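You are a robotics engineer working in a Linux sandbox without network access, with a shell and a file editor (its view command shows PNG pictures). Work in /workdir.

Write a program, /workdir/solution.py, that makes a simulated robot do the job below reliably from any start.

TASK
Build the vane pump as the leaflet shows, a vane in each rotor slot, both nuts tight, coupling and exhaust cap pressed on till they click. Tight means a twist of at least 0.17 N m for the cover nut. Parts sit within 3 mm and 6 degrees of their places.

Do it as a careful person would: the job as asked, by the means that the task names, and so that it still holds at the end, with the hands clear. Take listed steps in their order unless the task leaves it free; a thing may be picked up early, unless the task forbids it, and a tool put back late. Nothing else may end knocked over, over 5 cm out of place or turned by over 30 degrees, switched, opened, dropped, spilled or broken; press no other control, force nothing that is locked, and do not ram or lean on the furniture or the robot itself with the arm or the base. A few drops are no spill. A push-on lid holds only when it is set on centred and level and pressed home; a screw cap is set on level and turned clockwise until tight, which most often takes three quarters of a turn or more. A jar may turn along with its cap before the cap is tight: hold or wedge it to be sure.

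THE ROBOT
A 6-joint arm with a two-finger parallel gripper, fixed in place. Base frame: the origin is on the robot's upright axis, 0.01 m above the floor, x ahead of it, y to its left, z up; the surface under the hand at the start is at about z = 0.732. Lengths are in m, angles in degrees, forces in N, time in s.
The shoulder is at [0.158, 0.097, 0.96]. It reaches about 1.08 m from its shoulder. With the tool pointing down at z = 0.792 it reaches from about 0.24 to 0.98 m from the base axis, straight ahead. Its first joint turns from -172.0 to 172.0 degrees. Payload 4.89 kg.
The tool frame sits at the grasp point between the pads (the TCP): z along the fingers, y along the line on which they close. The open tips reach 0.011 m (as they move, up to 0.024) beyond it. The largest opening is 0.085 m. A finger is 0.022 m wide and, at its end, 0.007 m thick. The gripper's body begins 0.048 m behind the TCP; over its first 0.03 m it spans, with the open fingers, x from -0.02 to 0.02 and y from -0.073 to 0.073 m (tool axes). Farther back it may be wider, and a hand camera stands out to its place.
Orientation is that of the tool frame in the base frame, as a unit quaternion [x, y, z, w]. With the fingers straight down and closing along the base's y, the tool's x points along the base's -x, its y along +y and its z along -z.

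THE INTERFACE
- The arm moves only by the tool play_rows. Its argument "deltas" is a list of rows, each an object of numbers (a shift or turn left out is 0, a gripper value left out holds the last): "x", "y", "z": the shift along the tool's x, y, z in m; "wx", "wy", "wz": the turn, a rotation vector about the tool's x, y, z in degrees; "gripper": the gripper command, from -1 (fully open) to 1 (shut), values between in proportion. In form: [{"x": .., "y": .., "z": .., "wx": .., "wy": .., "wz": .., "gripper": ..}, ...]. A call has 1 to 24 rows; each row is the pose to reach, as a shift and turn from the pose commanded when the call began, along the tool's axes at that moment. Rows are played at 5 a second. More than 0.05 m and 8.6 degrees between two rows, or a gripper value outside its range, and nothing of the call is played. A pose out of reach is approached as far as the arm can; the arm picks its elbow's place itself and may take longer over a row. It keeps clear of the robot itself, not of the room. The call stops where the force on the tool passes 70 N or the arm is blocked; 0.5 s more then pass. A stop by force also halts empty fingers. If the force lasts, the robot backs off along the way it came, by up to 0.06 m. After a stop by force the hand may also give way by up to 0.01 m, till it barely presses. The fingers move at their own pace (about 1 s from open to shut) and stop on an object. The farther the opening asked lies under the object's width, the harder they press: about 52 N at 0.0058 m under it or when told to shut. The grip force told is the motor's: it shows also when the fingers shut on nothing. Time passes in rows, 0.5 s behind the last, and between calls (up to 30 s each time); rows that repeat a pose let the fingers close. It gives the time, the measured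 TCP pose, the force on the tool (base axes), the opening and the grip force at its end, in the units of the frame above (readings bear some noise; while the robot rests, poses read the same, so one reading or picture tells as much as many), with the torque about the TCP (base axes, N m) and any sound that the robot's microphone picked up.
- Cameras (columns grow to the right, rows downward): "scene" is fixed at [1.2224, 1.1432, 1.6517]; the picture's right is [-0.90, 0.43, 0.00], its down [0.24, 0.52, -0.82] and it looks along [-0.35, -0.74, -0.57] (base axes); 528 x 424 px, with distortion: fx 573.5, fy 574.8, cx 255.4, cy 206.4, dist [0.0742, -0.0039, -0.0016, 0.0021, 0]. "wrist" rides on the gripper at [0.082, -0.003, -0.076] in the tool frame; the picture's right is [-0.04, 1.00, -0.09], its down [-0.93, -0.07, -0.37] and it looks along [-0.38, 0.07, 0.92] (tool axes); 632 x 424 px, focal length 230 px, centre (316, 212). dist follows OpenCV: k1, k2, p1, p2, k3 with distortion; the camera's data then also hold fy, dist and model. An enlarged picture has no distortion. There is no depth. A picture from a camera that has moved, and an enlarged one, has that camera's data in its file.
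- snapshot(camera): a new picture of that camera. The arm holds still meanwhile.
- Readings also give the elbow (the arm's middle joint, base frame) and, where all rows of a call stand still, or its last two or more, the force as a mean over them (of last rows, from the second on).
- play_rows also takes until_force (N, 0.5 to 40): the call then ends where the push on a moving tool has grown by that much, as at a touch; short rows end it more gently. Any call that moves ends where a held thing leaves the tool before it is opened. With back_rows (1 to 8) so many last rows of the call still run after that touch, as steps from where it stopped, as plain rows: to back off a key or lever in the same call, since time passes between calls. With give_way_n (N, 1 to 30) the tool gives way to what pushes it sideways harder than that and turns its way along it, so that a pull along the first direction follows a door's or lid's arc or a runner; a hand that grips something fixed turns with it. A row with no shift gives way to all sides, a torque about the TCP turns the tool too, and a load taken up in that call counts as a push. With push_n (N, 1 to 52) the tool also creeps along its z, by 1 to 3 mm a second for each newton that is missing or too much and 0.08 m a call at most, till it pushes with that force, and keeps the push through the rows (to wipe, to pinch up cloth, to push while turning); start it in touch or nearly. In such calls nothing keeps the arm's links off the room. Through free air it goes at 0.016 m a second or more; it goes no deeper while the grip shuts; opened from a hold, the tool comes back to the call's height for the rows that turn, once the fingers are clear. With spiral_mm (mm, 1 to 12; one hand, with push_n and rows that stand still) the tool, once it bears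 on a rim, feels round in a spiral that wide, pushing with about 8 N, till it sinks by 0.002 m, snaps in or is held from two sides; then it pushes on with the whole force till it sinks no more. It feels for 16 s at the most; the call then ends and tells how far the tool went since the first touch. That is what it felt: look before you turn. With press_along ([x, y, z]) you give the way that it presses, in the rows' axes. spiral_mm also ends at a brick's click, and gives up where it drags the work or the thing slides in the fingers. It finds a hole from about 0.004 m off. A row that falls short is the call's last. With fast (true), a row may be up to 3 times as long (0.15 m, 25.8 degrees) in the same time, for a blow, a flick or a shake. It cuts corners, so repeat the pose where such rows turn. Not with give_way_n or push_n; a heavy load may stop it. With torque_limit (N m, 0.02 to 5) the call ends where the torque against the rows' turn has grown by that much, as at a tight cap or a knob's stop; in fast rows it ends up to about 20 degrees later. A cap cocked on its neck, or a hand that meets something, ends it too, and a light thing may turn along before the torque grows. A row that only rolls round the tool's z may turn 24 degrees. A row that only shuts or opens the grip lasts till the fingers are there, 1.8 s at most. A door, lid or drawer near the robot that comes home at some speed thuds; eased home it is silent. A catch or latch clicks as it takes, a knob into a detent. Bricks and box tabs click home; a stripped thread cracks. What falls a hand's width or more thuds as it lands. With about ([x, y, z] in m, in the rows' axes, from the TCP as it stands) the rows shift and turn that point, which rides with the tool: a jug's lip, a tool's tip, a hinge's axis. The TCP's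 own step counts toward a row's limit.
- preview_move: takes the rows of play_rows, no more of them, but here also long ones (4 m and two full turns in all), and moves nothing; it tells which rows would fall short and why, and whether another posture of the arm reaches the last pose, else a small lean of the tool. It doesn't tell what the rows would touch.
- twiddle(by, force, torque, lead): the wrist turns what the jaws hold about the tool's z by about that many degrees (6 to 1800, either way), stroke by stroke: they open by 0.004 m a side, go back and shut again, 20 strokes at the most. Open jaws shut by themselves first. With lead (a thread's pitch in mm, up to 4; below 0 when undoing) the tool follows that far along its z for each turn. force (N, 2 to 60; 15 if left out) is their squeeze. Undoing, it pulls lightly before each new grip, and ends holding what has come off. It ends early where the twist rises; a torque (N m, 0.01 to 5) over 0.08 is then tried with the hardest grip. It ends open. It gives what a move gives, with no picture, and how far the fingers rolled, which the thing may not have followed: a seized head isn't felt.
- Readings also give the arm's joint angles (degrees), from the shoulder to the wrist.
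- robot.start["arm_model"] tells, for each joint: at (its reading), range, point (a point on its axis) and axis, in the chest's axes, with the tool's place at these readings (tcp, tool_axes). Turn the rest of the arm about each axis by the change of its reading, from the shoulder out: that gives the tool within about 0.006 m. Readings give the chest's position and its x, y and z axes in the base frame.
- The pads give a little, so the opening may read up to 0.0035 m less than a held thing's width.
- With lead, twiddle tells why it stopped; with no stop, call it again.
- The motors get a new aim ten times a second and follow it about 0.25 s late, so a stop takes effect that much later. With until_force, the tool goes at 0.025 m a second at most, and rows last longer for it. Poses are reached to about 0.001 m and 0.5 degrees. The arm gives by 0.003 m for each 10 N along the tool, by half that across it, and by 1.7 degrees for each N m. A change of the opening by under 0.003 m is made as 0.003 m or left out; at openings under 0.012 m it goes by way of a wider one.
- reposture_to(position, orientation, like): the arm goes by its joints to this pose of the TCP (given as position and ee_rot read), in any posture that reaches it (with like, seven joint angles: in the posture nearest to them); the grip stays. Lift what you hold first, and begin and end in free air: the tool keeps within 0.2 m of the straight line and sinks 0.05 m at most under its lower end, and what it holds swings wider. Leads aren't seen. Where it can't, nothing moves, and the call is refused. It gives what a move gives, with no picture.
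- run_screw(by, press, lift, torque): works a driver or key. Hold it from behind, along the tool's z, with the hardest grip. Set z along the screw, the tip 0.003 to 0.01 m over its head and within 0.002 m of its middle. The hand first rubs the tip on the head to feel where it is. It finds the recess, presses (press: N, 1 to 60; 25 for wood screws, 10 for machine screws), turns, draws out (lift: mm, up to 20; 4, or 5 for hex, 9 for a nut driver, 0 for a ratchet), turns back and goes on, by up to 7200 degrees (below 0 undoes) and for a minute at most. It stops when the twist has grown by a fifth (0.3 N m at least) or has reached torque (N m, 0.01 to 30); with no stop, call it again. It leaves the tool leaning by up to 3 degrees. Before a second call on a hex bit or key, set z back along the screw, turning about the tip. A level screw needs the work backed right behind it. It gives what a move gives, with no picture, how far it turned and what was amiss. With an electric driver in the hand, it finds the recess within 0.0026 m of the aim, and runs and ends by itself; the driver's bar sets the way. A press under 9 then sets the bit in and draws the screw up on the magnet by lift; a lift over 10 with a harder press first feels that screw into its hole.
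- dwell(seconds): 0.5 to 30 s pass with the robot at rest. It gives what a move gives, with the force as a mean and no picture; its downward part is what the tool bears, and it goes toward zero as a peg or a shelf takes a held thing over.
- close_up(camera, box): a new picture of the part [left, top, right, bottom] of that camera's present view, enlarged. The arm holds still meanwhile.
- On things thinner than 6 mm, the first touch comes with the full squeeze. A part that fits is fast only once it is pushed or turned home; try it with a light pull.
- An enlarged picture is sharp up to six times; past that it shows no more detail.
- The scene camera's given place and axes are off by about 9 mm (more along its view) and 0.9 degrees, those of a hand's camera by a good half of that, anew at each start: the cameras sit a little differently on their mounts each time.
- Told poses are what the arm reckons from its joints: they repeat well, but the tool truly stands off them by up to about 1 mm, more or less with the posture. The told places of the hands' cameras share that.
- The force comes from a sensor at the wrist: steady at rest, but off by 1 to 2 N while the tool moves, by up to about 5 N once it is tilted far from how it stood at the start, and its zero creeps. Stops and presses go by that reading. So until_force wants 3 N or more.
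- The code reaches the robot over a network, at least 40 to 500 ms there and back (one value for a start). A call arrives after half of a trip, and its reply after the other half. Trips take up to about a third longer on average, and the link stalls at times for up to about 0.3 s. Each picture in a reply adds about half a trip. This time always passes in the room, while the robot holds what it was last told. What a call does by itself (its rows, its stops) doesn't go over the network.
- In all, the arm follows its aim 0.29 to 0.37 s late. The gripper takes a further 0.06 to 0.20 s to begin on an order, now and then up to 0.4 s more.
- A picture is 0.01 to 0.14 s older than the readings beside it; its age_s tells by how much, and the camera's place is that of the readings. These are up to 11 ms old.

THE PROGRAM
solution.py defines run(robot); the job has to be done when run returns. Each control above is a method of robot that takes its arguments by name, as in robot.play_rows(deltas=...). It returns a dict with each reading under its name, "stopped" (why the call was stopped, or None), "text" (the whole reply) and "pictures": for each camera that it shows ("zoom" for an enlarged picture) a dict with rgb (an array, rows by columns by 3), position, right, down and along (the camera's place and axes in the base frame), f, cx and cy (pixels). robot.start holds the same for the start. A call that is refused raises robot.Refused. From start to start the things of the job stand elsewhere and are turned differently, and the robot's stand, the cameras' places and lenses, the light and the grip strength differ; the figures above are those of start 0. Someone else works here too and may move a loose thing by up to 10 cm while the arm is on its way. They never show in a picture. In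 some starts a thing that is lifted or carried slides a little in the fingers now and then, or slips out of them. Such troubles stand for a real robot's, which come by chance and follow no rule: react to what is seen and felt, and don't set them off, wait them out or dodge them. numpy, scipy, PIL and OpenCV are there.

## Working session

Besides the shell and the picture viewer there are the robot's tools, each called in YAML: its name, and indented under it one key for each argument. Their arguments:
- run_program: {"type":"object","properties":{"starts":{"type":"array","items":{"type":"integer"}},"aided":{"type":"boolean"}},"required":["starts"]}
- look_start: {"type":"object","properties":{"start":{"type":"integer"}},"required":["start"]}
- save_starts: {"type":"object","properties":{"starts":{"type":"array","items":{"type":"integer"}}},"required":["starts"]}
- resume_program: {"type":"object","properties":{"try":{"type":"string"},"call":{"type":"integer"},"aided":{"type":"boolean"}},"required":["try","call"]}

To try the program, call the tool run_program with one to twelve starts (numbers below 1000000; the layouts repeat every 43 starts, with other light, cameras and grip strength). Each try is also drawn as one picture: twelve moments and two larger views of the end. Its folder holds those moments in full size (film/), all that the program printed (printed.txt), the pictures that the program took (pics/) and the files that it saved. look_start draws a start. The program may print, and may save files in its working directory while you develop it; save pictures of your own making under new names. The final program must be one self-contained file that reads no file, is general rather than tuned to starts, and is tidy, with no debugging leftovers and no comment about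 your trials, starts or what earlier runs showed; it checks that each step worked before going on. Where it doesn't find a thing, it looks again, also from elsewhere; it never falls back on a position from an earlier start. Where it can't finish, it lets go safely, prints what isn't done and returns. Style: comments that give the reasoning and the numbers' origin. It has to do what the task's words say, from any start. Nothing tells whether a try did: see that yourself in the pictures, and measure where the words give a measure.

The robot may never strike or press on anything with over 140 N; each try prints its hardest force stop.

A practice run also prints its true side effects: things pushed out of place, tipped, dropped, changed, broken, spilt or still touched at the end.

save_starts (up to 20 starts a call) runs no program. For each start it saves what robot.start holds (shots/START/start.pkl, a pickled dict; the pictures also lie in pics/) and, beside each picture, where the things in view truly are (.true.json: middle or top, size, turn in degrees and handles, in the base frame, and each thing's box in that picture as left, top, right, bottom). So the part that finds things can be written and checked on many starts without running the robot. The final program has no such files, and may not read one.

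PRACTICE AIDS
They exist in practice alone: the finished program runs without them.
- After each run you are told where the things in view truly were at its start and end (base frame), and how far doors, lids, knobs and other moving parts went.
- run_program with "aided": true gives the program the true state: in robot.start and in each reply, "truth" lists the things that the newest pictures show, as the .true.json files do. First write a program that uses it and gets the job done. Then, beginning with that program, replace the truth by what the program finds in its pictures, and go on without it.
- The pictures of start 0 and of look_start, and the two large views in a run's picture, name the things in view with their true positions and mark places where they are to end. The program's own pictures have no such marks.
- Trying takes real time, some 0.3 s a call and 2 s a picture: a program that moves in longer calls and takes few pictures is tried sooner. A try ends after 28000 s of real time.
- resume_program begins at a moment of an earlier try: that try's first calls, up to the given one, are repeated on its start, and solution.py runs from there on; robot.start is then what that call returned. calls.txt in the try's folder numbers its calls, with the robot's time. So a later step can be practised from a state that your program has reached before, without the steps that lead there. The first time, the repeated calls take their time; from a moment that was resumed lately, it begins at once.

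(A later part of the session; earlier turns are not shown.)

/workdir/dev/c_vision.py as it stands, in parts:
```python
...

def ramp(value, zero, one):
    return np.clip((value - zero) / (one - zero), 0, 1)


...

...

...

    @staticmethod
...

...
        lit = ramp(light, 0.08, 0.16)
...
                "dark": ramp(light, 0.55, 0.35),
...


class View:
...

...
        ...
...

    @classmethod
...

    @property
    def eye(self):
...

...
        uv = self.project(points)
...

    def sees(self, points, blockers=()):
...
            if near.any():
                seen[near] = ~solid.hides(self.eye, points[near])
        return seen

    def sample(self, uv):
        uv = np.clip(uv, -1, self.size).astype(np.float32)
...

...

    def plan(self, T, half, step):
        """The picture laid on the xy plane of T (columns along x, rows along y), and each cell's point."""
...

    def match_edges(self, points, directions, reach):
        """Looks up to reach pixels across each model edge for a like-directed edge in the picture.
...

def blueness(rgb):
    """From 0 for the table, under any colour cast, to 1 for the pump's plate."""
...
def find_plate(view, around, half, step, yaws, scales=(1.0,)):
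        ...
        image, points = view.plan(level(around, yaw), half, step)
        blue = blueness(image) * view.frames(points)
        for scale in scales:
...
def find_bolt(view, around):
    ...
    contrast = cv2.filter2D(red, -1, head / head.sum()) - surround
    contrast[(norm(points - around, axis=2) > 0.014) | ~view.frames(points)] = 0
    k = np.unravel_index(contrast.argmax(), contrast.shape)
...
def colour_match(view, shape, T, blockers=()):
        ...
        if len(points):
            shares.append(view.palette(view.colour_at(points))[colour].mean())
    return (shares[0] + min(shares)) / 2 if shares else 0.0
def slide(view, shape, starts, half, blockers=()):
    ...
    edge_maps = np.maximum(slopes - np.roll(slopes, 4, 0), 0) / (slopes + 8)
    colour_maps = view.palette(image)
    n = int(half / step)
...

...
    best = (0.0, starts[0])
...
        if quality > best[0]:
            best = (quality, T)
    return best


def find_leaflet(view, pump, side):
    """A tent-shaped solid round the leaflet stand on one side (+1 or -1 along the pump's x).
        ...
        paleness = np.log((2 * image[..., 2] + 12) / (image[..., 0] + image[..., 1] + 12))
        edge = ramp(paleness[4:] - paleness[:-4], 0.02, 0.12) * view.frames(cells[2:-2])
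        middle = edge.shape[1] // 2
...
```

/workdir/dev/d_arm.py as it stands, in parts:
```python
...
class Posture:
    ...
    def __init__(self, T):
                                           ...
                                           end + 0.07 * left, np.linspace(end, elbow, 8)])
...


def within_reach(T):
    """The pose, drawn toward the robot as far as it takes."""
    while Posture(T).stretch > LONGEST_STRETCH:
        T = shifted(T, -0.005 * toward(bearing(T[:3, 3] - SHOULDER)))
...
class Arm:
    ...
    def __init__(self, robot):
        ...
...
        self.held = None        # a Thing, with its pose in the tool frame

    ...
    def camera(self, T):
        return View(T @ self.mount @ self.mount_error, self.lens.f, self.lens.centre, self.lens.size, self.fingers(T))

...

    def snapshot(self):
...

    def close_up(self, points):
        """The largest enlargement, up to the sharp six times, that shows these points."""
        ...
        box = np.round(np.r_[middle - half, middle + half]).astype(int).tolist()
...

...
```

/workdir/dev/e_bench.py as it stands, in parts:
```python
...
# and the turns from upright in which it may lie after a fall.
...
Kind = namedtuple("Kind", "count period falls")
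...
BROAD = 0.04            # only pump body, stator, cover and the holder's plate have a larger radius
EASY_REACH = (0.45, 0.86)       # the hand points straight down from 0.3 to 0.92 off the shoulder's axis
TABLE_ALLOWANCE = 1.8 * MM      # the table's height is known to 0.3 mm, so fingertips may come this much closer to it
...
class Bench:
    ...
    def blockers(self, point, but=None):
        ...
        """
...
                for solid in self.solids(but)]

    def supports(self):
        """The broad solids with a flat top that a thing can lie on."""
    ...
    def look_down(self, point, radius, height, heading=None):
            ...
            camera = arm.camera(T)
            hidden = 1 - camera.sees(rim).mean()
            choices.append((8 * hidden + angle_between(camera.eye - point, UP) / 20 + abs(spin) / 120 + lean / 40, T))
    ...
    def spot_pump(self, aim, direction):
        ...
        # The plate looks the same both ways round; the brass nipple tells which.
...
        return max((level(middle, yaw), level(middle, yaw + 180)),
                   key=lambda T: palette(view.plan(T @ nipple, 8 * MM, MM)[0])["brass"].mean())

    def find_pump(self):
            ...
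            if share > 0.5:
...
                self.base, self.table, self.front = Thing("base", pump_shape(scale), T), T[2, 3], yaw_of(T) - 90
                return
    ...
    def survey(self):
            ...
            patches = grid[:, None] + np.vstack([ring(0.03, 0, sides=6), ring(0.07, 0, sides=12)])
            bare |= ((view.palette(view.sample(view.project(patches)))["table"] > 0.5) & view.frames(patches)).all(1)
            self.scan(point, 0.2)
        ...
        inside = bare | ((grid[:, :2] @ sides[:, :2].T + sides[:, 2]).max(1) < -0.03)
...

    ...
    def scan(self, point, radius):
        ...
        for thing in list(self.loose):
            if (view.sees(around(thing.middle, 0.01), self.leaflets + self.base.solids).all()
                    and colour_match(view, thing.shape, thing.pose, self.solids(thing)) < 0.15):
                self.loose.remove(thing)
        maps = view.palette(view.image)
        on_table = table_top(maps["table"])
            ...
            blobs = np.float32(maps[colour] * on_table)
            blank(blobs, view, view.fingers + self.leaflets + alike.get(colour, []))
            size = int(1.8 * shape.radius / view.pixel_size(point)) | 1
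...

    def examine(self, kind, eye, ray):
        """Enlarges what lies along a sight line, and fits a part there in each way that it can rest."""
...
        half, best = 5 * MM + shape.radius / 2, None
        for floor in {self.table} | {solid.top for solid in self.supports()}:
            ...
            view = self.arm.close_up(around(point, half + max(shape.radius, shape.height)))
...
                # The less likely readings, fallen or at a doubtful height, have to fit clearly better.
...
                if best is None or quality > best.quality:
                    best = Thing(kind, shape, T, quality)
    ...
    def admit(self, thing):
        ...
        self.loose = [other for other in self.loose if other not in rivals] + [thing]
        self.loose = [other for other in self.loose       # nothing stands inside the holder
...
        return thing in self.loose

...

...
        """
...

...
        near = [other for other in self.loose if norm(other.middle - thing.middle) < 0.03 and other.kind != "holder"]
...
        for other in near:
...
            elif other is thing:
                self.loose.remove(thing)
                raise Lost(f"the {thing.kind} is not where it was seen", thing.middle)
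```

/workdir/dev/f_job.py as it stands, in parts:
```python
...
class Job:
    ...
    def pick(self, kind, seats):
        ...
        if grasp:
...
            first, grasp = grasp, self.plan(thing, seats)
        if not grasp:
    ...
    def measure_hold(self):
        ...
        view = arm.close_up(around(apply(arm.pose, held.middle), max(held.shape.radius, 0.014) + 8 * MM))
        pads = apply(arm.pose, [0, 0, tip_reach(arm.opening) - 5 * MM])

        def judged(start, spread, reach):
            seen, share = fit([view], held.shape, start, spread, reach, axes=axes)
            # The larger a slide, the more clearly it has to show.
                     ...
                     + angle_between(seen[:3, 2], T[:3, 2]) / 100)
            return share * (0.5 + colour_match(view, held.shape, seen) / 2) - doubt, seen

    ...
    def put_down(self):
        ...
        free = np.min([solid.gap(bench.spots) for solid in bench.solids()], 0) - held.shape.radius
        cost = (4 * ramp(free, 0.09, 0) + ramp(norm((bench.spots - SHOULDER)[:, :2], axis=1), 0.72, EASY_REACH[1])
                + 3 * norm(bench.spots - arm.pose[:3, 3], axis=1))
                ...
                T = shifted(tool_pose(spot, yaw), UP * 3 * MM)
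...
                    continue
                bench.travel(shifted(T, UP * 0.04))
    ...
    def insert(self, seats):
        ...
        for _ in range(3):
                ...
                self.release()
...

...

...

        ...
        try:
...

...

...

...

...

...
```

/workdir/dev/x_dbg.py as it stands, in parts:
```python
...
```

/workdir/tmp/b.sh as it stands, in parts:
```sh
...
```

```bash
cd /workdir && cat > tmp/e1.py <<'EOF'
from ed import sub
def cut(f,a,b,new):
    p='/workdir/dev/'+f;s=open(p).read();i=s.index(a);j=s.index(b,i) if b else len(s)
    open(p,'w').write(s[:i]+new+s[j:])
f='c_vision.py'
cut(f,'class View:','    @property','''def ramp(value, zero, one):
    return np.clip((value - zero) / (one - zero), 0, 1)


class Palette:
    """Tells the parts' colours under this room's light, with the pump's grey deck as the white reference."""

    def __init__(self, views, pump):
        def median_along(loop):
            points = apply(pump, along_loop(loop, 5)[0] * MM)
            return np.median(np.vstack([view.colour_at(points)[view.sees(points, body)] for view in views]), 0)

        body = pump_shape(1.0).at(pump)
        table = median_along(rectangle(PLATE_X + 20, PLATE_Y + 20, 0))
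        self.white = self.tint(median_along(rectangle(25, 20, DECK)))
        self.table, self.brightness = self.tint(table) - self.white, table.max()

    @staticmethod
    def tint(rgb):
        """Red and blue against green as log ratios, which shade and exposure hardly change."""
        return np.log((rgb[..., ::2] + 6) / (rgb[..., 1:2] + 6))

    def __call__(self, rgb):
        """How far pixels are of each colour, from 0 to 1. The limits lie between the parts' measured tints."""
        tint = self.tint(rgb) - self.white
        (red, blue), (redder, bluer) = np.moveaxis(tint, -1, 0), np.moveaxis(tint - self.table, -1, 0)
        tan, light = max(norm(self.table), 0.08), rgb.max(-1) / self.brightness
        lit = ramp(light, 0.08, 0.16)
        return {"blue": ramp(red, -0.25, -0.45) * ramp(blue, 0.15, 0.35) * lit,
                "green": ramp(red, -0.2, -0.4) * ramp(blue, 0.0, -0.2) * lit,
                "grey": ramp(tint @ self.table / tan ** 2, 0.75, 0.5) * ramp(np.hypot(red, blue), 0.35, 0.2) * lit,
                "brass": ramp(red, -0.15, 0.0) * ramp(red, 0.65, 0.45) * ramp(bluer, -0.15, -0.35) * lit,
                "brown": ramp(redder, 0.17, 0.35) * ramp(red, 1.6, 1.25) * lit,
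                "red": ramp(red, 0.8, 1.1) * lit,
                "dark": ramp(light, 0.55, 0.35),
                "table": ramp(np.hypot(redder, bluer) / tan, 0.6, 0.4) * lit}


class View:
    """A pinhole camera, the fingers that stand in its way, and its picture if it has taken one."""

    def __init__(self, T, f, centre, size, fingers=()):
        self.pose = self.told = T
        self.f, self.centre, self.size, self.fingers = f, np.asarray(centre, float), np.asarray(size), list(fingers)
        self.image = self.palette = None

    @classmethod
    def of(cls, picture, mount_error=np.eye(4), fingers=(), palette=None):
        u, _, vt = np.linalg.svd(np.stack([picture["right"], picture["down"], picture["along"]], 1))
        # cx and cy count from the picture's corner, array indices from the first pixel's middle.
        view = cls(pose(picture["position"], u @ vt), picture["f"], [picture["cx"] - 0.5, picture["cy"] - 0.5],
                   np.shape(picture["rgb"])[1::-1], fingers)
        view.pose, view.palette = view.told @ mount_error, palette
        view.image = cv2.GaussianBlur(np.asarray(picture["rgb"], np.float32), (0, 0), 0.8)     # against grain
        return view

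''')
cut(f,'    def sees(self','    def sample(self','''    def frames(self, points):
        uv = self.project(points)
        return ((uv > 2) & (uv < self.size - 3)).all(-1)

    def sees(self, points, blockers=()):
        seen, sight = self.frames(points), unit(points - self.eye)
        for solid in self.fingers + list(blockers):
            way = solid.middle - self.eye
            near = seen & ((sight @ way) ** 2 > way @ way - solid.radius ** 2)
            if near.any():
                seen[near] = ~solid.hides(self.eye, points[near])
        return seen

''')
sub(f,'''    def plan(self, T, half''','''    def colour_at(self, points):
        return self.sample(self.project(points)[None])[0]

    def plan(self, T, half''')
cut(f,'    def colours(self','    def match_edges','')
sub(f,'''def ramp(value, zero, one):
    return np.clip((value - zero) / (one - zero), 0, 1)


def blueness''','def blueness')
sub(f,'blueness(image) * view.sees(points)','blueness(image) * view.frames(points)')
sub(f,'~view.sees(points)] = 0','~view.frames(points)] = 0')
sub(f,'view.sees(cells[2:-2])','view.frames(cells[2:-2])')
sub(f,'view.colours(view.sample(view.project(points)[None]))','view.palette(view.colour_at(points))')
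sub(f,'view.colours(image)','view.palette(image)')
sub(f,'''def find_leaflet(''','''def triangulate(views, shape, starts, half, blockers, tilt):
    """Like locate, but two views also give the height, and a tilt of about that many degrees."""
    poses = [locate(view, shape, starts, half, blockers)[1] for view in views]
    middles = [apply(T, shape.middle) for T in poses]
    # Either sight line's sideways drift for each unit of height.
    drifts = [(view.eye - middle) / (view.eye - middle)[2] for view, middle in zip(views, middles)]
    apart = drifts[0] - drifts[1]
    rise = np.clip((middles[1] - middles[0]) @ apart / (apart @ apart + 1e-3), -0.012, 0.012)
    best = (0.0, starts[0])
    for T in [starts[0]] + [shifted(T, drift * by) for T, drift in zip(poses, drifts) for by in (0, rise)]:
        T, share = fit(views, shape, T, (2, 2, 2, tilt, tilt, 5), max(1.5 * MM, shape.radius / 20), blockers)
        quality = share * np.mean([colour_match(view, shape, T, blockers) for view in views])
        if quality > best[0]:
            best = (quality, T)
    return best


def find_leaflet(''')
f='d_arm.py'
sub(f,'''        self.held = None        #''','''        self.palette = None
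        self.held = None        #''')
sub(f,'self.lens.centre, self.lens.size)','self.lens.centre, self.lens.size, self.fingers(T))')
cut(f,'    def snapshot(self','    def close_up','''    def view(self, picture):
        return View.of(picture, self.mount_error, self.fingers(self.pose), self.palette)

    def snapshot(self):
        return self.view(self.robot.snapshot(camera="wrist")["pictures"]["wrist"])

''')
cut(f,'        return View.of(self.robot.close_up',None,'''        return self.view(self.robot.close_up(camera="wrist", box=box)["pictures"]["zoom"])

    def fingers(self, T):
        return [solid.at(T) for solid in Hand.at(self.opening).solids]


''')
cut(f,'        # The last joint stops','\n\ndef within_reach','''        # The last joint stops at 175 degrees; a wrist folded in or an elbow thrown back meets the robot's body.
        self.possible = (0.185 < self.stretch <= LONGEST_STRETCH and abs(self.roll) < 171
                         and elbow @ toward(self.pan) > -0.07)
''')
f='e_bench.py'
cut(f,'        return self.arm.solids() + [solid.at','    def supports','''        return [solid.at(pose(-UP * 1.2 * MM)) if solid.radius > BROAD and solid.gap(point[None]) < 0 else solid
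                for solid in self.solids(but)]

''')
sub(f,'camera.sees(rim, arm.solids(T))','camera.sees(rim)')
sub(f,'''        nipple = pose(np.array([PORT_X, PORT_Y, 48]) * MM)''','''        nipple, palette = pose(np.array([PORT_X, PORT_Y, 48]) * MM), Palette([view], level(middle, yaw))''')
sub(f,'view.colours(view.plan(T @ nipple','palette(view.plan(T @ nipple')
sub(f,'''                arm.mount_error, self.scale, self.shapes = error, scale, part_shapes(scale)
''','''                arm.mount_error, arm.palette = error, Palette(views, T)
                self.scale, self.shapes = scale, part_shapes(scale)
''')
sub(f,'view.colours(view.sample(view.project(patches)))["table"] > 0.5) & view.sees(patches)','view.palette(view.sample(view.project(patches)))["table"] > 0.5) & view.frames(patches)')
sub(f,'''        self.spots = grid[inside & (norm((grid - SHOULDER)[:, :2], axis=1) < EASY_REACH)]''','''        distance = norm((grid - SHOULDER)[:, :2], axis=1)
        self.spots = grid[inside & (distance > EASY_REACH[0]) & (distance < EASY_REACH[1])]''')
sub(f,'EASY_REACH = 0.86       # the hand points straight down up to 0.92 from the shoulder\'s axis','EASY_REACH = (0.45, 0.86)       # the hand points straight down from 0.3 to 0.92 off the shoulder\'s axis')
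sub(f,'''        cover = self.arm.solids() + self.leaflets
''','')
sub(f,'0.01), cover + self.base.solids)','0.01), self.leaflets + self.base.solids)')
sub(f,'view.colours(view.image)','view.palette(view.image)')
sub(f,'blank(blobs, view, cover + alike','blank(blobs, view, view.fingers + self.leaflets + alike')
cut(f,'        shape, (_, period, falls)','        half, best =','''        shape, falls = self.shapes[kind], [UPRIGHT] + KINDS[kind].falls
''')
cut(f,'            blockers = self.arm.solids() + self.solids()','                if best is None or','''            blockers = [solid for solid in self.solids() if solid.gap(point[None]) > 0]
            for fall in falls:
                starts = self.turns_of(Thing(kind, shape, shape.resting(turn(fall), point, floor)))
                quality, T = locate(view, shape, starts, half, blockers)
                # The less likely readings, fallen or at a doubtful height, have to fit clearly better.
                quality *= 0.85 ** ((fall != UPRIGHT) + 2 * (self.floor_at(apply(T, shape.middle)) != floor))
''')
sub(f,'''    def examine(self''','''    @staticmethod
    def turns_of(thing):
        """Its pose in all turns about the vertical that look different, in steps that fit can bridge."""
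        span = KINDS[thing.kind].period if abs(thing.pose[2, 2]) > 0.99 else 360
        step = np.degrees(min(0.25, 3.5 * MM / thing.shape.radius))
        return [turned(thing.pose, UP * yaw, thing.middle) for yaw in np.arange(0, max(span, 1), step)]

    def examine(self''')
sub(f,'SIDE, UPSIDE_DOWN = (90, 0, 0), (180, 0, 0)','UPRIGHT, SIDE, UPSIDE_DOWN = (0, 0, 0), (90, 0, 0), (180, 0, 0)')
cut(f,'    def measure(self',None,'''    def measure(self, thing, T, opening):
        """Goes to a pose just over a part, and measures it and its neighbours from there and from beside it.

        One view would not do: a vane at the holder's edge looks much the same as one on the table behind it.
        """
        def worth(beside):
            camera = arm.camera(beside)
            sight = camera.eye - thing.middle
            parallax = min(25, angle_between(sight, arm.camera(T).eye - thing.middle))
            return (camera.sees(around(thing.middle, 0.012), self.leaflets + self.base.solids).mean() * parallax
                    - angle_between(sight, UP) / 5 - 100 * (self.room(beside, opening, margin=0.012) < 1))

        arm, views = self.arm, []
        near = [other for other in self.loose if norm(other.middle - thing.middle) < 0.03 and other.kind != "holder"]
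        frame = np.vstack([around(other.middle, 8 * MM + max(other.shape.radius, 0.014)) for other in near])
        round_about = [within_reach(shifted(T, 0.04 * UP + 0.08 * toward(side))) for side in range(0, 360, 45)]
        for viewpoint in (max(round_about, key=worth), T):
            self.travel(viewpoint, opening)
            views.append(arm.close_up(frame))
        for other in near:
            blockers, tilt = self.blockers(other.middle, other), 0 if other.pose[2, 2] > 0.99 else 5
            quality, seen = triangulate(views, other.shape, self.turns_of(other), 8 * MM, blockers, tilt)
            if quality > 0.2:
                other.put(seen)
                # A floor's height is known better than two views can tell it.
                gap = min((floor - other.foot for floor in self.floors_near(other.middle)), key=abs)
                if abs(gap) < 2.5 * MM:
                    other.put(fit(views, other.shape, shifted(seen, UP * gap), (2, 2, 0, 0, 0, 3), MM, blockers)[0])
            elif other is thing:
                self.loose.remove(thing)
                raise Lost(f"the {thing.kind} is not where it was seen", thing.middle)


''')
sub(f,'''        self.loose = [other for other in self.loose       # nothing stands inside the holder
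                      if other.kind == "holder" or other.foot > min(self.floors_near(other.middle)) - MM]
''','''        self.loose = [other for other in self.loose       # nothing stands inside the holder
                      if other.kind == "holder" or other.foot > min(self.floors_near(other.middle)) - 3 * MM]
''')
f='f_job.py'
sub(f,'''            bench.travel(self.standoff(grasp.pose), grasp.opening)
            bench.measure(thing)
''','''            bench.measure(thing, self.standoff(grasp.pose), grasp.opening)
''')
sub(f,'''pads, fingers = apply(arm.pose, [0, 0, tip_reach(arm.opening) - 5 * MM]), arm.solids()''','''pads = apply(arm.pose, [0, 0, tip_reach(arm.opening) - 5 * MM])''')
sub(f,'reach, fingers, axes)','reach, axes=axes)');sub(f,'seen, fingers) / 2','seen) / 2')
sub(f,'0.72, EASY_REACH)','0.72, EASY_REACH[1])')
sub(f,'''                if bench.room(T, self.grasp.opening) < 1 or not Posture(shifted(T, UP * 0.1)).possible:
''','''                if (Posture(T).stretch < 0.3 or not Posture(shifted(T, UP * 0.1)).possible
                        or bench.room(T, self.grasp.opening) < 1):
''')
sub(f,'for attempt in range(3):','for _ in range(3):')
sub(f,''' else
                    self.lower(T, lowest, max(lowest, seat.rests) + 1.5, search=attempt > 0)):''',''' else
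                    self.lower(T, lowest, max(lowest, seat.rests) + 1.5)):''')
sub(f,'def lower(self, T, lowest, enough, search)','def lower(self, T, lowest, enough)');sub(f,'if search and not is_down()','if not is_down()')
sub(f,'''        return arm.feel(shifted(arm.aim, UP * 7 * MM), 11)
''','''        height = arm.pose[2, 3]
        arm.feel(shifted(arm.aim, UP * 6 * MM), 11)
        return arm.pose[2, 3] - height < 2 * MM
''')
sub(f,'''Returns the seat and the part's pose when home."""''','''Returns the seat and the part as it should lie there."""''')
sub(f,'''                return seat, home
''','''                return seat, Thing(held.kind, held.shape, home)
''')
cut(f,'    def set_on(self','    def straight_over','''    def bring(self, kind, seats):
        """One grasp of a part. Returns where it was let go, and (seat, Thing) if it was felt to go on."""
        try:
            self.pick(kind, seats)
            if self.grasp.direct:
                seat, thing = self.insert(seats)
                return thing.middle, (seat, thing)
        except Trouble as trouble:
            if not self.arm.held:
                raise
            print(f"{trouble}; taking it anew")
        return self.put_down(), None

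    def set_on(self, kind, seats, fasten=None):
        """Brings a part of a kind to one of the seats and fastens it. Strikes the seat off and returns the part."""
        bench, near = self.bench, None
        for _ in range(TRIES):
            if near is not None or not bench.of_kind(kind):
                bench.search(kind, near)
            if not bench.of_kind(kind):
                raise Trouble(f"no {kind} was found")
            try:
                near, felt = self.bring(kind, seats)
            except Lost as lost:
                print(f"{lost}; looking for it")
                near, felt = lost.place, None
            if min(norm((self.home(seat, 0)[:3, 3] - near)[:2]) for seat in seats) > 0.02:
                continue
            captive = felt and felt[0].entry - felt[0].slides > 20      # so far down its guide, it can't have come off
            seated = self.find_seated(kind, seats) or captive and felt
            if seated:
                seat, thing = seated
                bench.fitted.append(thing)
                if fasten is None or fasten(seat, thing):
                    seats.remove(seat)
                    return thing
                print(f"the {kind} came off again; looking for it")
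                bench.fitted.remove(thing)
        raise Trouble(f"the {kind} could not be fitted")

''')
sub(f,'''"""Runs a nut down its stud, and checks both its twist and that it is down on the cover."""''','''"""Runs a nut down its stud, and checks its twist and its height. Returns False if it isn't there."""''')
sub(f,'''            if twist > LEAST_TWIST and abs(proud) < HOME:
                print(f"A nut is tight, at {twist:.2f} N m.")
                return
''','''            if proud < -HOME:
                return False
            if twist > LEAST_TWIST and proud < HOME:
                print(f"A nut is tight, at {twist:.2f} N m.")
                return True
''')
sub(f,'''self.arm.feel(self.above(T, -2), 4)''','''self.arm.feel(self.above(T, -3), 4)''')
sub(f,'''"""Presses a push fit home with the shut fingertips; in the grip it would slide before it clicks."""''','''"""Presses a push fit home with the shut fingertips, since in the grip it would slide before it clicks.

        Returns False if it isn't there.
        """''')
sub(f,'''        if abs(proud) > HOME:
            raise Trouble(f"the {thing.kind} stands {proud / MM:.1f} mm off its place")
        print(f"The {thing.kind} " + ("clicked home." if clicked else "is home, though no click was heard."))
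''','''        if proud < -HOME and not clicked:
            return False
        if proud > HOME:
            raise Trouble(f"the {thing.kind} stands {proud / MM:.1f} mm short of home")
        print(f"The {thing.kind} " + ("clicked home." if clicked else "is home, though no click was heard."))
        return True
''')
sub(f,'_, rotor = self.set_on','rotor = self.set_on');sub(f,'self.tighten(*self.set_on("nut", studs))','self.set_on("nut", studs, self.tighten)');sub(f,'self.press(*self.set_on(kind, [seat]))','self.set_on(kind, [seat], self.press)')
f='x_dbg.py'
sub(f,"lambda r,b,s,t:ev('measure',t.kind,LAST[0],(t.middle-b)/MM,truth(t.kind,t.pose,t.shape)),lambda s,t:t.middle)","lambda r,b,s,t,*a:ev('measure',t.kind,min(TRI[-4:],key=lambda q:norm(q[1][:3,3]-t.pose[:3,3]))[0],(t.middle-b)/MM,truth(t.kind,t.pose,t.shape)),lambda s,t,*a:t.middle)")
sub(f,"_run=run","TRI=[];_tri=triangulate\ndef triangulate(*a):\n    r=_tri(*a);TRI.append((float(r[0]),r[1]));return r\n_run=run")
sub(f,"dict(log=LOG,","dict(log=LOG,pal=j.arm.palette and j.arm.palette.__dict__,")
EOF
cd tmp && python e1.py && cd .. && cat >> tmp/ed.py <<'EOF'
def cut(f,a,b,new):
    p='/workdir/dev/'+f;s=open(p).read();i=s.index(a);j=s.index(b,i) if b else len(s)
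    open(p,'w').write(s[:i]+new+s[j:])
EOF
cat >> tmp/lib.py <<'EOF'
def view_of(D,n,pal=True):
    p=list(D['log'][n-1]['reply']['pictures'].values())[0];T,w=pose_at(D,n)
    if pal and 'P' not in D: D['P']=Palette([view_of(D,i,False) for i,l in enumerate(D['log'],1) if l['call']=='close_up' and l['tag']=='find_pump'][1:],D['B'])
    return View.of(dict(p,rgb=cv2.imdecode(p['rgb'],1)),D['E'],[s.at(T) for s in Hand.at(w).solids],D.get('P'))
EOF
grep -n "arm.solids\|\.colours" dev/[a-f]_*.py; sh tmp/b.sh; python -m pyflakes solution.py 2>/dev/null | head; python - <<'EOF'
import sys,json; sys.path[:0]=['tmp']
from lib import *
r=[]
for f in glob.glob('/workdir/shots/*/pics/*scene.true.json'):
    J=json.load(open(f));J=J if isinstance(J,list) else J.get('things',J)
    t=min(J,key=lambda t:norm((np.array(t['centre'])-SHOULDER)[:2]));c=np.array(t['centre'])
    r.append((round(norm((c-SHOULDER)[:2]),2),f.split('/')[3],t['name'],[round(float(Posture(pose(c+UP*h,tool_axes(bearing(c)+180))).stretch),2) for h in(.02,.07)]))
print(sorted(r)[:4])
ims=[]
for run in ('021_start14','021_start30','021_start4'):
    D=load(run);n=[n for n,l in enumerate(D['log'],1) if l['tag']=='scan'][2];v=view_of(D,n);m=v.palette(v.image)
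    ims.append(np.uint8(np.clip(sum(m[k][...,None]*np.array(c) for k,c in dict(blue=(0,0,255),green=(0,255,0),grey=(200,200,200),brass=(255,255,0),brown=(160,0,160),red=(255,0,0),table=(70,50,0)).items()),0,255)))
grid(ims,3,scale=0.7)
EOF
```

```text
[(np.float64(0.32), '20', 'exhaust cap', [0.19, 0.21]), (np.float64(0.36), '13', 'drive coupling', [0.24, 0.25]), (np.float64(0.36), '33', 'slotted rotor', [0.24, 0.26]), (np.float64(0.38), '2', 'inlet strainer', [0.27, 0.28])]
```

View /workdir/tmp/m.png

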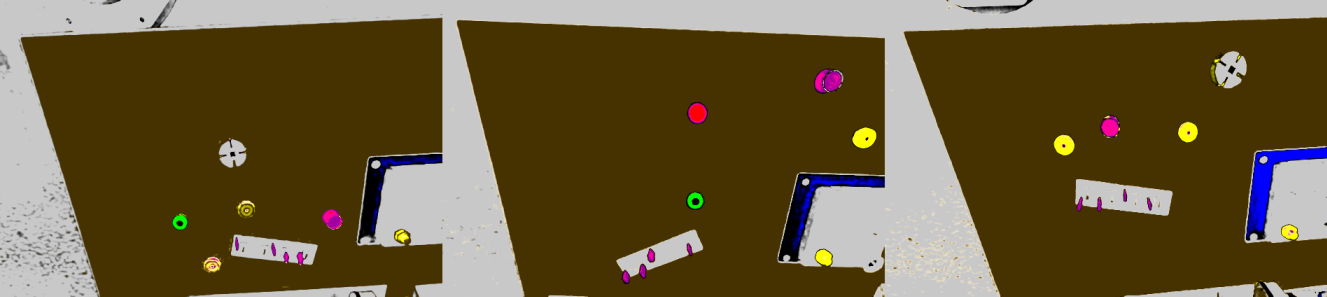

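```bash
cd /workdir && ls && wc -l dev/*.py && cat tmp/b.sh && cat tmp/ev.sh
```

```text
dev
pics
runs
shots
solution.py
start0
tmp
   100 dev/a_base.py
   178 dev/b_shapes.py
   342 dev/c_vision.py
   182 dev/d_arm.py
   338 dev/e_bench.py
    46 dev/explib.py
   501 dev/f_job.py
   118 dev/x_core.py
    34 dev/x_data.py
    69 dev/x_dbg.py
    15 dev/x_run.py
    20 dev/x_t1.py
    58 dev/x_t2.py
    41 dev/x_util.py
  2042 total
cd /workdir; cat dev/[a-f]_*.py dev/x_dbg.py > solution.py; python -c "import solution"
# ev.sh run : only the unusual events
for d in /workdir/runs/$1_*; do echo "== $(basename $d)"; python - $d/events.txt <<'PY'
import sys,re
for l in open(sys.argv[1]):
    l=l.rstrip();w=l.split()
    if len(w)<2: continue
    e=re.search(r'err\[(.*?)\]',l);big=e and max(abs(float(x)) for x in e.group(1).split())>2.6
    t=re.search(r'tilt(\d+)/(\d+)',l);big=big or t and min(abs(int(t[1])-int(t[2])),abs(180-int(t[1])-int(t[2])))>3
    low=w[1] in('measure','seen','admit') and float(w[3])<0.42 and w[2]!='holder'
    h=w[1]=='hold' and max(abs(float(x)) for g in re.findall(r' \[(.*?)\]',l) for x in g.split())>2.2
    odd=re.search(r'RAISE|FAILED|SEARCH|put_down|unseen|slow|direct False|thud|crack|limit|reach|lean [1-9]',l) or w[1]=='survey' and '{} leaflets 2' not in l
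    if big and 'holder' not in l or low or odd or h: print(l[:130])
PY
done
```

```bash
cd /workdir && cat dev/a_base.py dev/b_shapes.py
```

```text
"""Builds the vane pump of the leaflet.

The leaflet's steps: rotor on the square shaft, stator over the studs, four
vanes, cover, two nuts, coupling, then exhaust cap and inlet strainer.

Every place is measured with the hand camera, by fitting the edges of solid
models to enlarged pictures. The camera's mount is first calibrated on the
pump's base, which also gives the table's height and the size of this kit.
Lengths are in m and angles in degrees, unless a comment or MM says otherwise.
Poses are 4 x 4 matrices in the robot's base frame.
"""
import functools
import itertools
from collections import namedtuple

import cv2
import numpy as np
from scipy.optimize import least_squares
from scipy.spatial import ConvexHull
from scipy.spatial.transform import Rotation

MM = 0.001
UP = np.array([0.0, 0.0, 1.0])
inv, norm = np.linalg.inv, np.linalg.norm


class Trouble(Exception):
    """A step did not work; the text says what was seen or felt."""


class Lost(Trouble):
    """A part is no longer where it was: moved away, knocked over or dropped."""

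    def __init__(self, text, place):
        super().__init__(text)
        self.place = place


# ---------------------------------------------------------------- geometry

def unit(v):
    return v / np.maximum(norm(v, axis=-1, keepdims=True), 1e-12)


def wrap(angle, period=360):
    return (angle + period / 2) % period - period / 2


def bearing(v):
    return np.degrees(np.arctan2(v[1], v[0]))


def toward(angle):
    return np.array([np.cos(np.radians(angle)), np.sin(np.radians(angle)), 0.0])


def angle_between(a, b):
    return np.degrees(np.arctan2(norm(np.cross(a, b)), np.dot(a, b)))


def turn(vector):
    return Rotation.from_rotvec(vector, degrees=True).as_matrix()


def turn_vector(R):
    return Rotation.from_matrix(R).as_rotvec(degrees=True)


def swing(a, b):
    """The shortest turn that takes direction a to direction b, as a vector."""
    return unit(np.cross(a, b)) * angle_between(a, b)


def pose(p=(0, 0, 0), R=np.eye(3)):
    T = np.eye(4)
    T[:3, :3], T[:3, 3] = R, p
    return T


def level(p, yaw=0.0):
    return pose(p, turn(UP * yaw))


def yaw_of(T):
    return bearing(T[:3, 0])


def shifted(T, by):
    return pose(T[:3, 3] + by, T[:3, :3])


def turned(T, vector, about):
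    R = turn(vector)
    return pose(about + R @ (T[:3, 3] - about), R @ T[:3, :3])


def apply(T, points):
    return np.asarray(points, float) @ T[:3, :3].T + T[:3, 3]


# ------------------------------------------------------------------ models

class Solid:
    """A convex body, by its corners and its bounding planes."""

    def __init__(self, corners, planes=None):
        self.corners = np.asarray(corners, float)
        if planes is None:
            planes = np.unique(ConvexHull(self.corners).equations.round(6), axis=0)
        self.planes = planes
        self.middle, self.top = self.corners.mean(0), self.corners[:, 2].max()
        self.radius = norm(self.corners - self.middle, axis=1).max()

    def at(self, T):
        return Solid(apply(T, self.corners), self.planes @ inv(T))

    def gap(self, points):
        """A lower bound of each point's distance; negative inside."""
        return (points @ self.planes[:, :3].T + self.planes[:, 3]).max(1)

    def hides(self, eye, points):
        """Which sight lines cross the body. It is shrunk by 0.15 mm so that its own surface shows."""
        start = self.planes[:, :3] @ eye + self.planes[:, 3] + 0.15 * MM
        rate = (points - eye) @ self.planes[:, :3].T + 1e-15
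        t = -start / rate
        return np.where(rate < 0, t, 0).max(1) < np.where(rate > 0, t, 1).min(1)


def ring(radius, z, x=0.0, y=0.0, sides=32, start=0.0):
    a = np.radians(start + np.arange(sides) * 360 / sides)
    return np.c_[x + radius * np.cos(a), y + radius * np.sin(a), np.full(sides, z)]


def rectangle(half_x, half_y, z, x=0.0, y=0.0):
    return np.array([[x + i * half_x, y + j * half_y, z] for i, j in ((-1, -1), (1, -1), (1, 1), (-1, 1))])


def drum(radius, foot, top, x=0.0, y=0.0, chamfer=0.0):
    levels = [(radius, foot + chamfer), (radius, top - chamfer)]
    if chamfer:
        levels += [(radius - chamfer, foot), (radius - chamfer, top)]
    return np.vstack([ring(r, z, x, y) for r, z in levels])


def block(half_x, half_y, foot, top, x=0.0, y=0.0):
    return np.vstack([rectangle(half_x, half_y, z, x, y) for z in (foot, top)])


def flange(z):
    """The outline that stator and cover share."""
    points = np.vstack([ring(27.9, z, sides=48), ring(10.6, z, x=STUD_X), ring(10.6, z, x=-STUD_X)])
    return points[ConvexHull(points[:, :2]).vertices]


def rotor_face(z):
    """The rotor's end face: four arcs with a slot between each two."""
    slot = [[18.2, -2.25, z], [7.5, -2.25, z], [7.5, 2.25, z], [18.2, 2.25, z]]
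    quarter = np.vstack([slot, ring(18.35, z)[1:8]])
    return np.vstack([quarter @ turn(UP * a).T for a in (0, 90, 180, 270)])


def along_loop(loop, spacing):
    """Evenly spaced points on a closed line (12 at least), and its direction at each."""
    steps = np.roll(loop, -1, 0) - loop
    ends = np.r_[0, np.cumsum(norm(steps, axis=1))]
    count = max(12, int(ends[-1] / spacing))
    at = (np.arange(count) + 0.5) * ends[-1] / count
    k = np.searchsorted(ends, at) - 1
    directions = unit(steps)[k]
    return loop[k] + directions * (at - ends[k])[:, None], directions


class Shape:
    """A thing's model, given in mm: convex solids, sharp lines on them, and spots of known colour."""

    def __init__(self, scale, solids, lines, spots=(), spacing=1.5, silhouette=True):
        k = scale * MM
        self.solids = [Solid(corners * k) for corners in solids]
        self.spacing, self.silhouette = spacing * k, silhouette
        self.lines = [along_loop(loop * k, self.spacing) for loop in lines]
        self.spots = [(colour, points * k) for colour, points in spots]
        self.corners = np.vstack([solid.corners for solid in self.solids])
        self.outline = np.vstack([self.corners] + [points for points, _ in self.lines])
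        self.height = self.corners[:, 2].max()
        self.radius = norm(self.corners[:, :2], axis=1).max()
        self.middle = UP * self.height / 2

    def at(self, T):
        return [solid.at(T) for solid in self.solids]

    def resting(self, R, xy, floor):
        """The pose with axes R in which it lies on a floor, its middle over xy."""
        x, y = np.asarray(xy[:2]) - (R @ self.middle)[:2]
        return pose([x, y, floor - (self.corners @ R[2]).min()], R)

    def edges(self, view, T, blockers=()):
        """Points on the edges that the view should show, and the edges' directions."""
        solids = self.at(T)
        lines = [(apply(T, points), directions @ T[:3, :3].T) for points, directions in self.lines]
        for solid in solids if self.silhouette else ():
            hull = cv2.convexHull(view.project(solid.corners).astype(np.float32), returnPoints=False)
            lines.append(along_loop(solid.corners[hull[:, 0]], self.spacing))
        points, directions = map(np.vstack, zip(*lines))
        seen = view.sees(points, solids + list(blockers))
        return points[seen], directions[seen]


# The kit's dimensions in mm at scale 1, triangulated from close-ups. All its
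# parts share one scale. The pump's frame: origin on the table under the middle
# of the blue plate, y from the label side to the two ports, z up.
DECK = 40.3                     # the machined top that rotor and stator stand on
STUD_X, STUD_Y, STUD_TOP = 39.6, -23.1, 83.6
SHAFT_Y, SHAFT_TOP = -19.8, 97.1
SQUARE_YAW = 45.0               # the shaft's flats against the plate's sides
PORT_X, PORT_Y = 33.0, 38.5     # exhaust nipple at +x, inlet at -x
NIPPLE_TOP, INLET_TOP = 63.6, 62.8
PLATE_X, PLATE_Y = 80.0, 72.0
BOLTS = rectangle(71.5, 62.7, 11.0)
HOLDER_FLOOR = 7.7              # the vanes stand this high, in or beside their pockets


def pump_shape(scale):
    solids = [block(PLATE_X, PLATE_Y, 0, 7), block(56, 58.3, 7, 37), block(53.9, 56.1, 37, DECK),
              drum(2.75, DECK, STUD_TOP, STUD_X, STUD_Y, 0.8), drum(2.75, DECK, STUD_TOP, -STUD_X, STUD_Y, 0.8),
              drum(5.6, DECK, 67, 0, SHAFT_Y), drum(3.85, DECK, SHAFT_TOP, 0, SHAFT_Y, 1.45),
              drum(11, DECK, 51.5, PORT_X, PORT_Y), drum(5.5, DECK, NIPPLE_TOP, PORT_X, PORT_Y, 1.1),
              drum(10.5, DECK, 60, -PORT_X, PORT_Y), drum(14.3, 60, INLET_TOP, -PORT_X, PORT_Y)]
    lines = [ring(5.1, z, x, y, sides=6, start=30) for x, y, z in BOLTS]
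    lines += [rectangle(53.9, 56.1, DECK), ring(2.4, SHAFT_TOP, 0, SHAFT_Y),
              ring(1.95, STUD_TOP, STUD_X, STUD_Y), ring(1.95, STUD_TOP, -STUD_X, STUD_Y),
              ring(4.4, NIPPLE_TOP, PORT_X, PORT_Y),
              ring(14.15, INLET_TOP, -PORT_X, PORT_Y), ring(7.8, INLET_TOP, -PORT_X, PORT_Y)]
    return Shape(scale, solids, lines, spacing=3.0, silhouette=False)


def part_shapes(scale):
    """The loose things, each upright on z = 0 as it goes on the pump."""
    boss = SHAFT_Y - STUD_Y     # the rotor runs off-centre, so the cover fits one way round only
    pockets = (-49.5, -16.5, 16.5, 49.5)

    def stud_holes(z):
        return [ring(3.2, z, x) for x in (STUD_X, -STUD_X)]

    def dots(*rings):
        return np.vstack([ring(*r, sides=8, start=22.5) for r in rings])

    return {
        "rotor": Shape(scale, [drum(19.2, 0, 27.2, chamfer=0.85)],
                       [line for z in (0, 27.2) for line in (rotor_face(z), rectangle(4.5, 4.5, z))],
                       [("grey", dots((14, 27.2), (14, 0), (19.2, 14))), ("dark", dots((2, 27.2), (2, 0)))]),
        "stator": Shape(scale, [np.vstack([flange(0), flange(27.5)])],
                        [line for z in (0, 27.5) for line in [flange(z), ring(23.1, z, sides=48)] + stud_holes(z)],
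                        [("grey", dots(*[r for z in (0, 27.5) for r in ((25.5, z), (7, z, STUD_X), (7, z, -STUD_X))]))],
                        spacing=3.0),
        "cover": Shape(scale, [np.vstack([flange(0), flange(7.7)]), drum(12.4, 7.7, 16.5, 0, boss)],
                       stud_holes(0) + stud_holes(7.7) + [ring(4.4, z, 0, boss) for z in (0, 16.5)]
                       + [flange(7.7), ring(12.4, 16.5, 0, boss)],
                       [("blue", dots(*[r for z in (0, 7.7) for r in ((22, z), (7, z, STUD_X), (7, z, -STUD_X))]))],
                       spacing=2.5),
        "vane": Shape(scale, [block(5.75, 1.95, 0, 27)], [rectangle(5.75, 1.95, z) for z in (0, 27)],
                      [("brown", np.vstack([block(3, 0.5, 0, 27), block(3, 1.95, 7, 20), block(5.75, 0.5, 12, 22)]))],
                      spacing=1.0),
        "nut": Shape(scale, [drum(12.1, 7.7, 19.3, chamfer=0.9), drum(7, 0, 7.7)],
                     [ring(11.1, 19.3), ring(3.1, 19.3), ring(3.1, 0)],
                     [("brass", dots((7.5, 19.3), (9.5, 7.7), (12.1, 13))), ("dark", dots((1, 19.3), (1, 0)))]),
        "coupling": Shape(scale, [drum(12.9, 0, 23.1, chamfer=0.4)], [ring(8.7, 23.1), ring(13, 20.3)],
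                          [("brown", dots((3, 23.1), (9, 0), (13, 9))), ("dark", dots((11, 23.1), (13, 21)))]),
        "cap": Shape(scale, [np.vstack([ring(9.7, 0), ring(10.1, 0.5), drum(10.5, 17.6, 19.4), ring(9.5, 20.3)])], [],
                     [("red", dots((3, 20.3), (7.5, 20.3), (8, 0), (10.5, 10))), ("dark", dots((2, 0)))]),
        "strainer": Shape(scale, [drum(11.3, 13.2, 22, chamfer=0.3), drum(7.1, 0, 13.2)],
                          [ring(6.5, 22), ring(11, 22)],
                          [("green", dots((9, 22), (9, 13.2), (11.5, 17.5))), ("dark", dots((3, 22), (7.1, 6)))]),
        "holder": Shape(scale, [block(69, 19.2, 0, HOLDER_FLOOR)] + [block(5.5, 9.5, 7, 16.3, x) for x in pockets],
                        [rectangle(2.5, 6.5, 16.3, x) for x in pockets],
                        [("grey", np.vstack([rectangle(x, 14, HOLDER_FLOOR) for x in (8, 33, 62)]))], spacing=4.0),
    }
```

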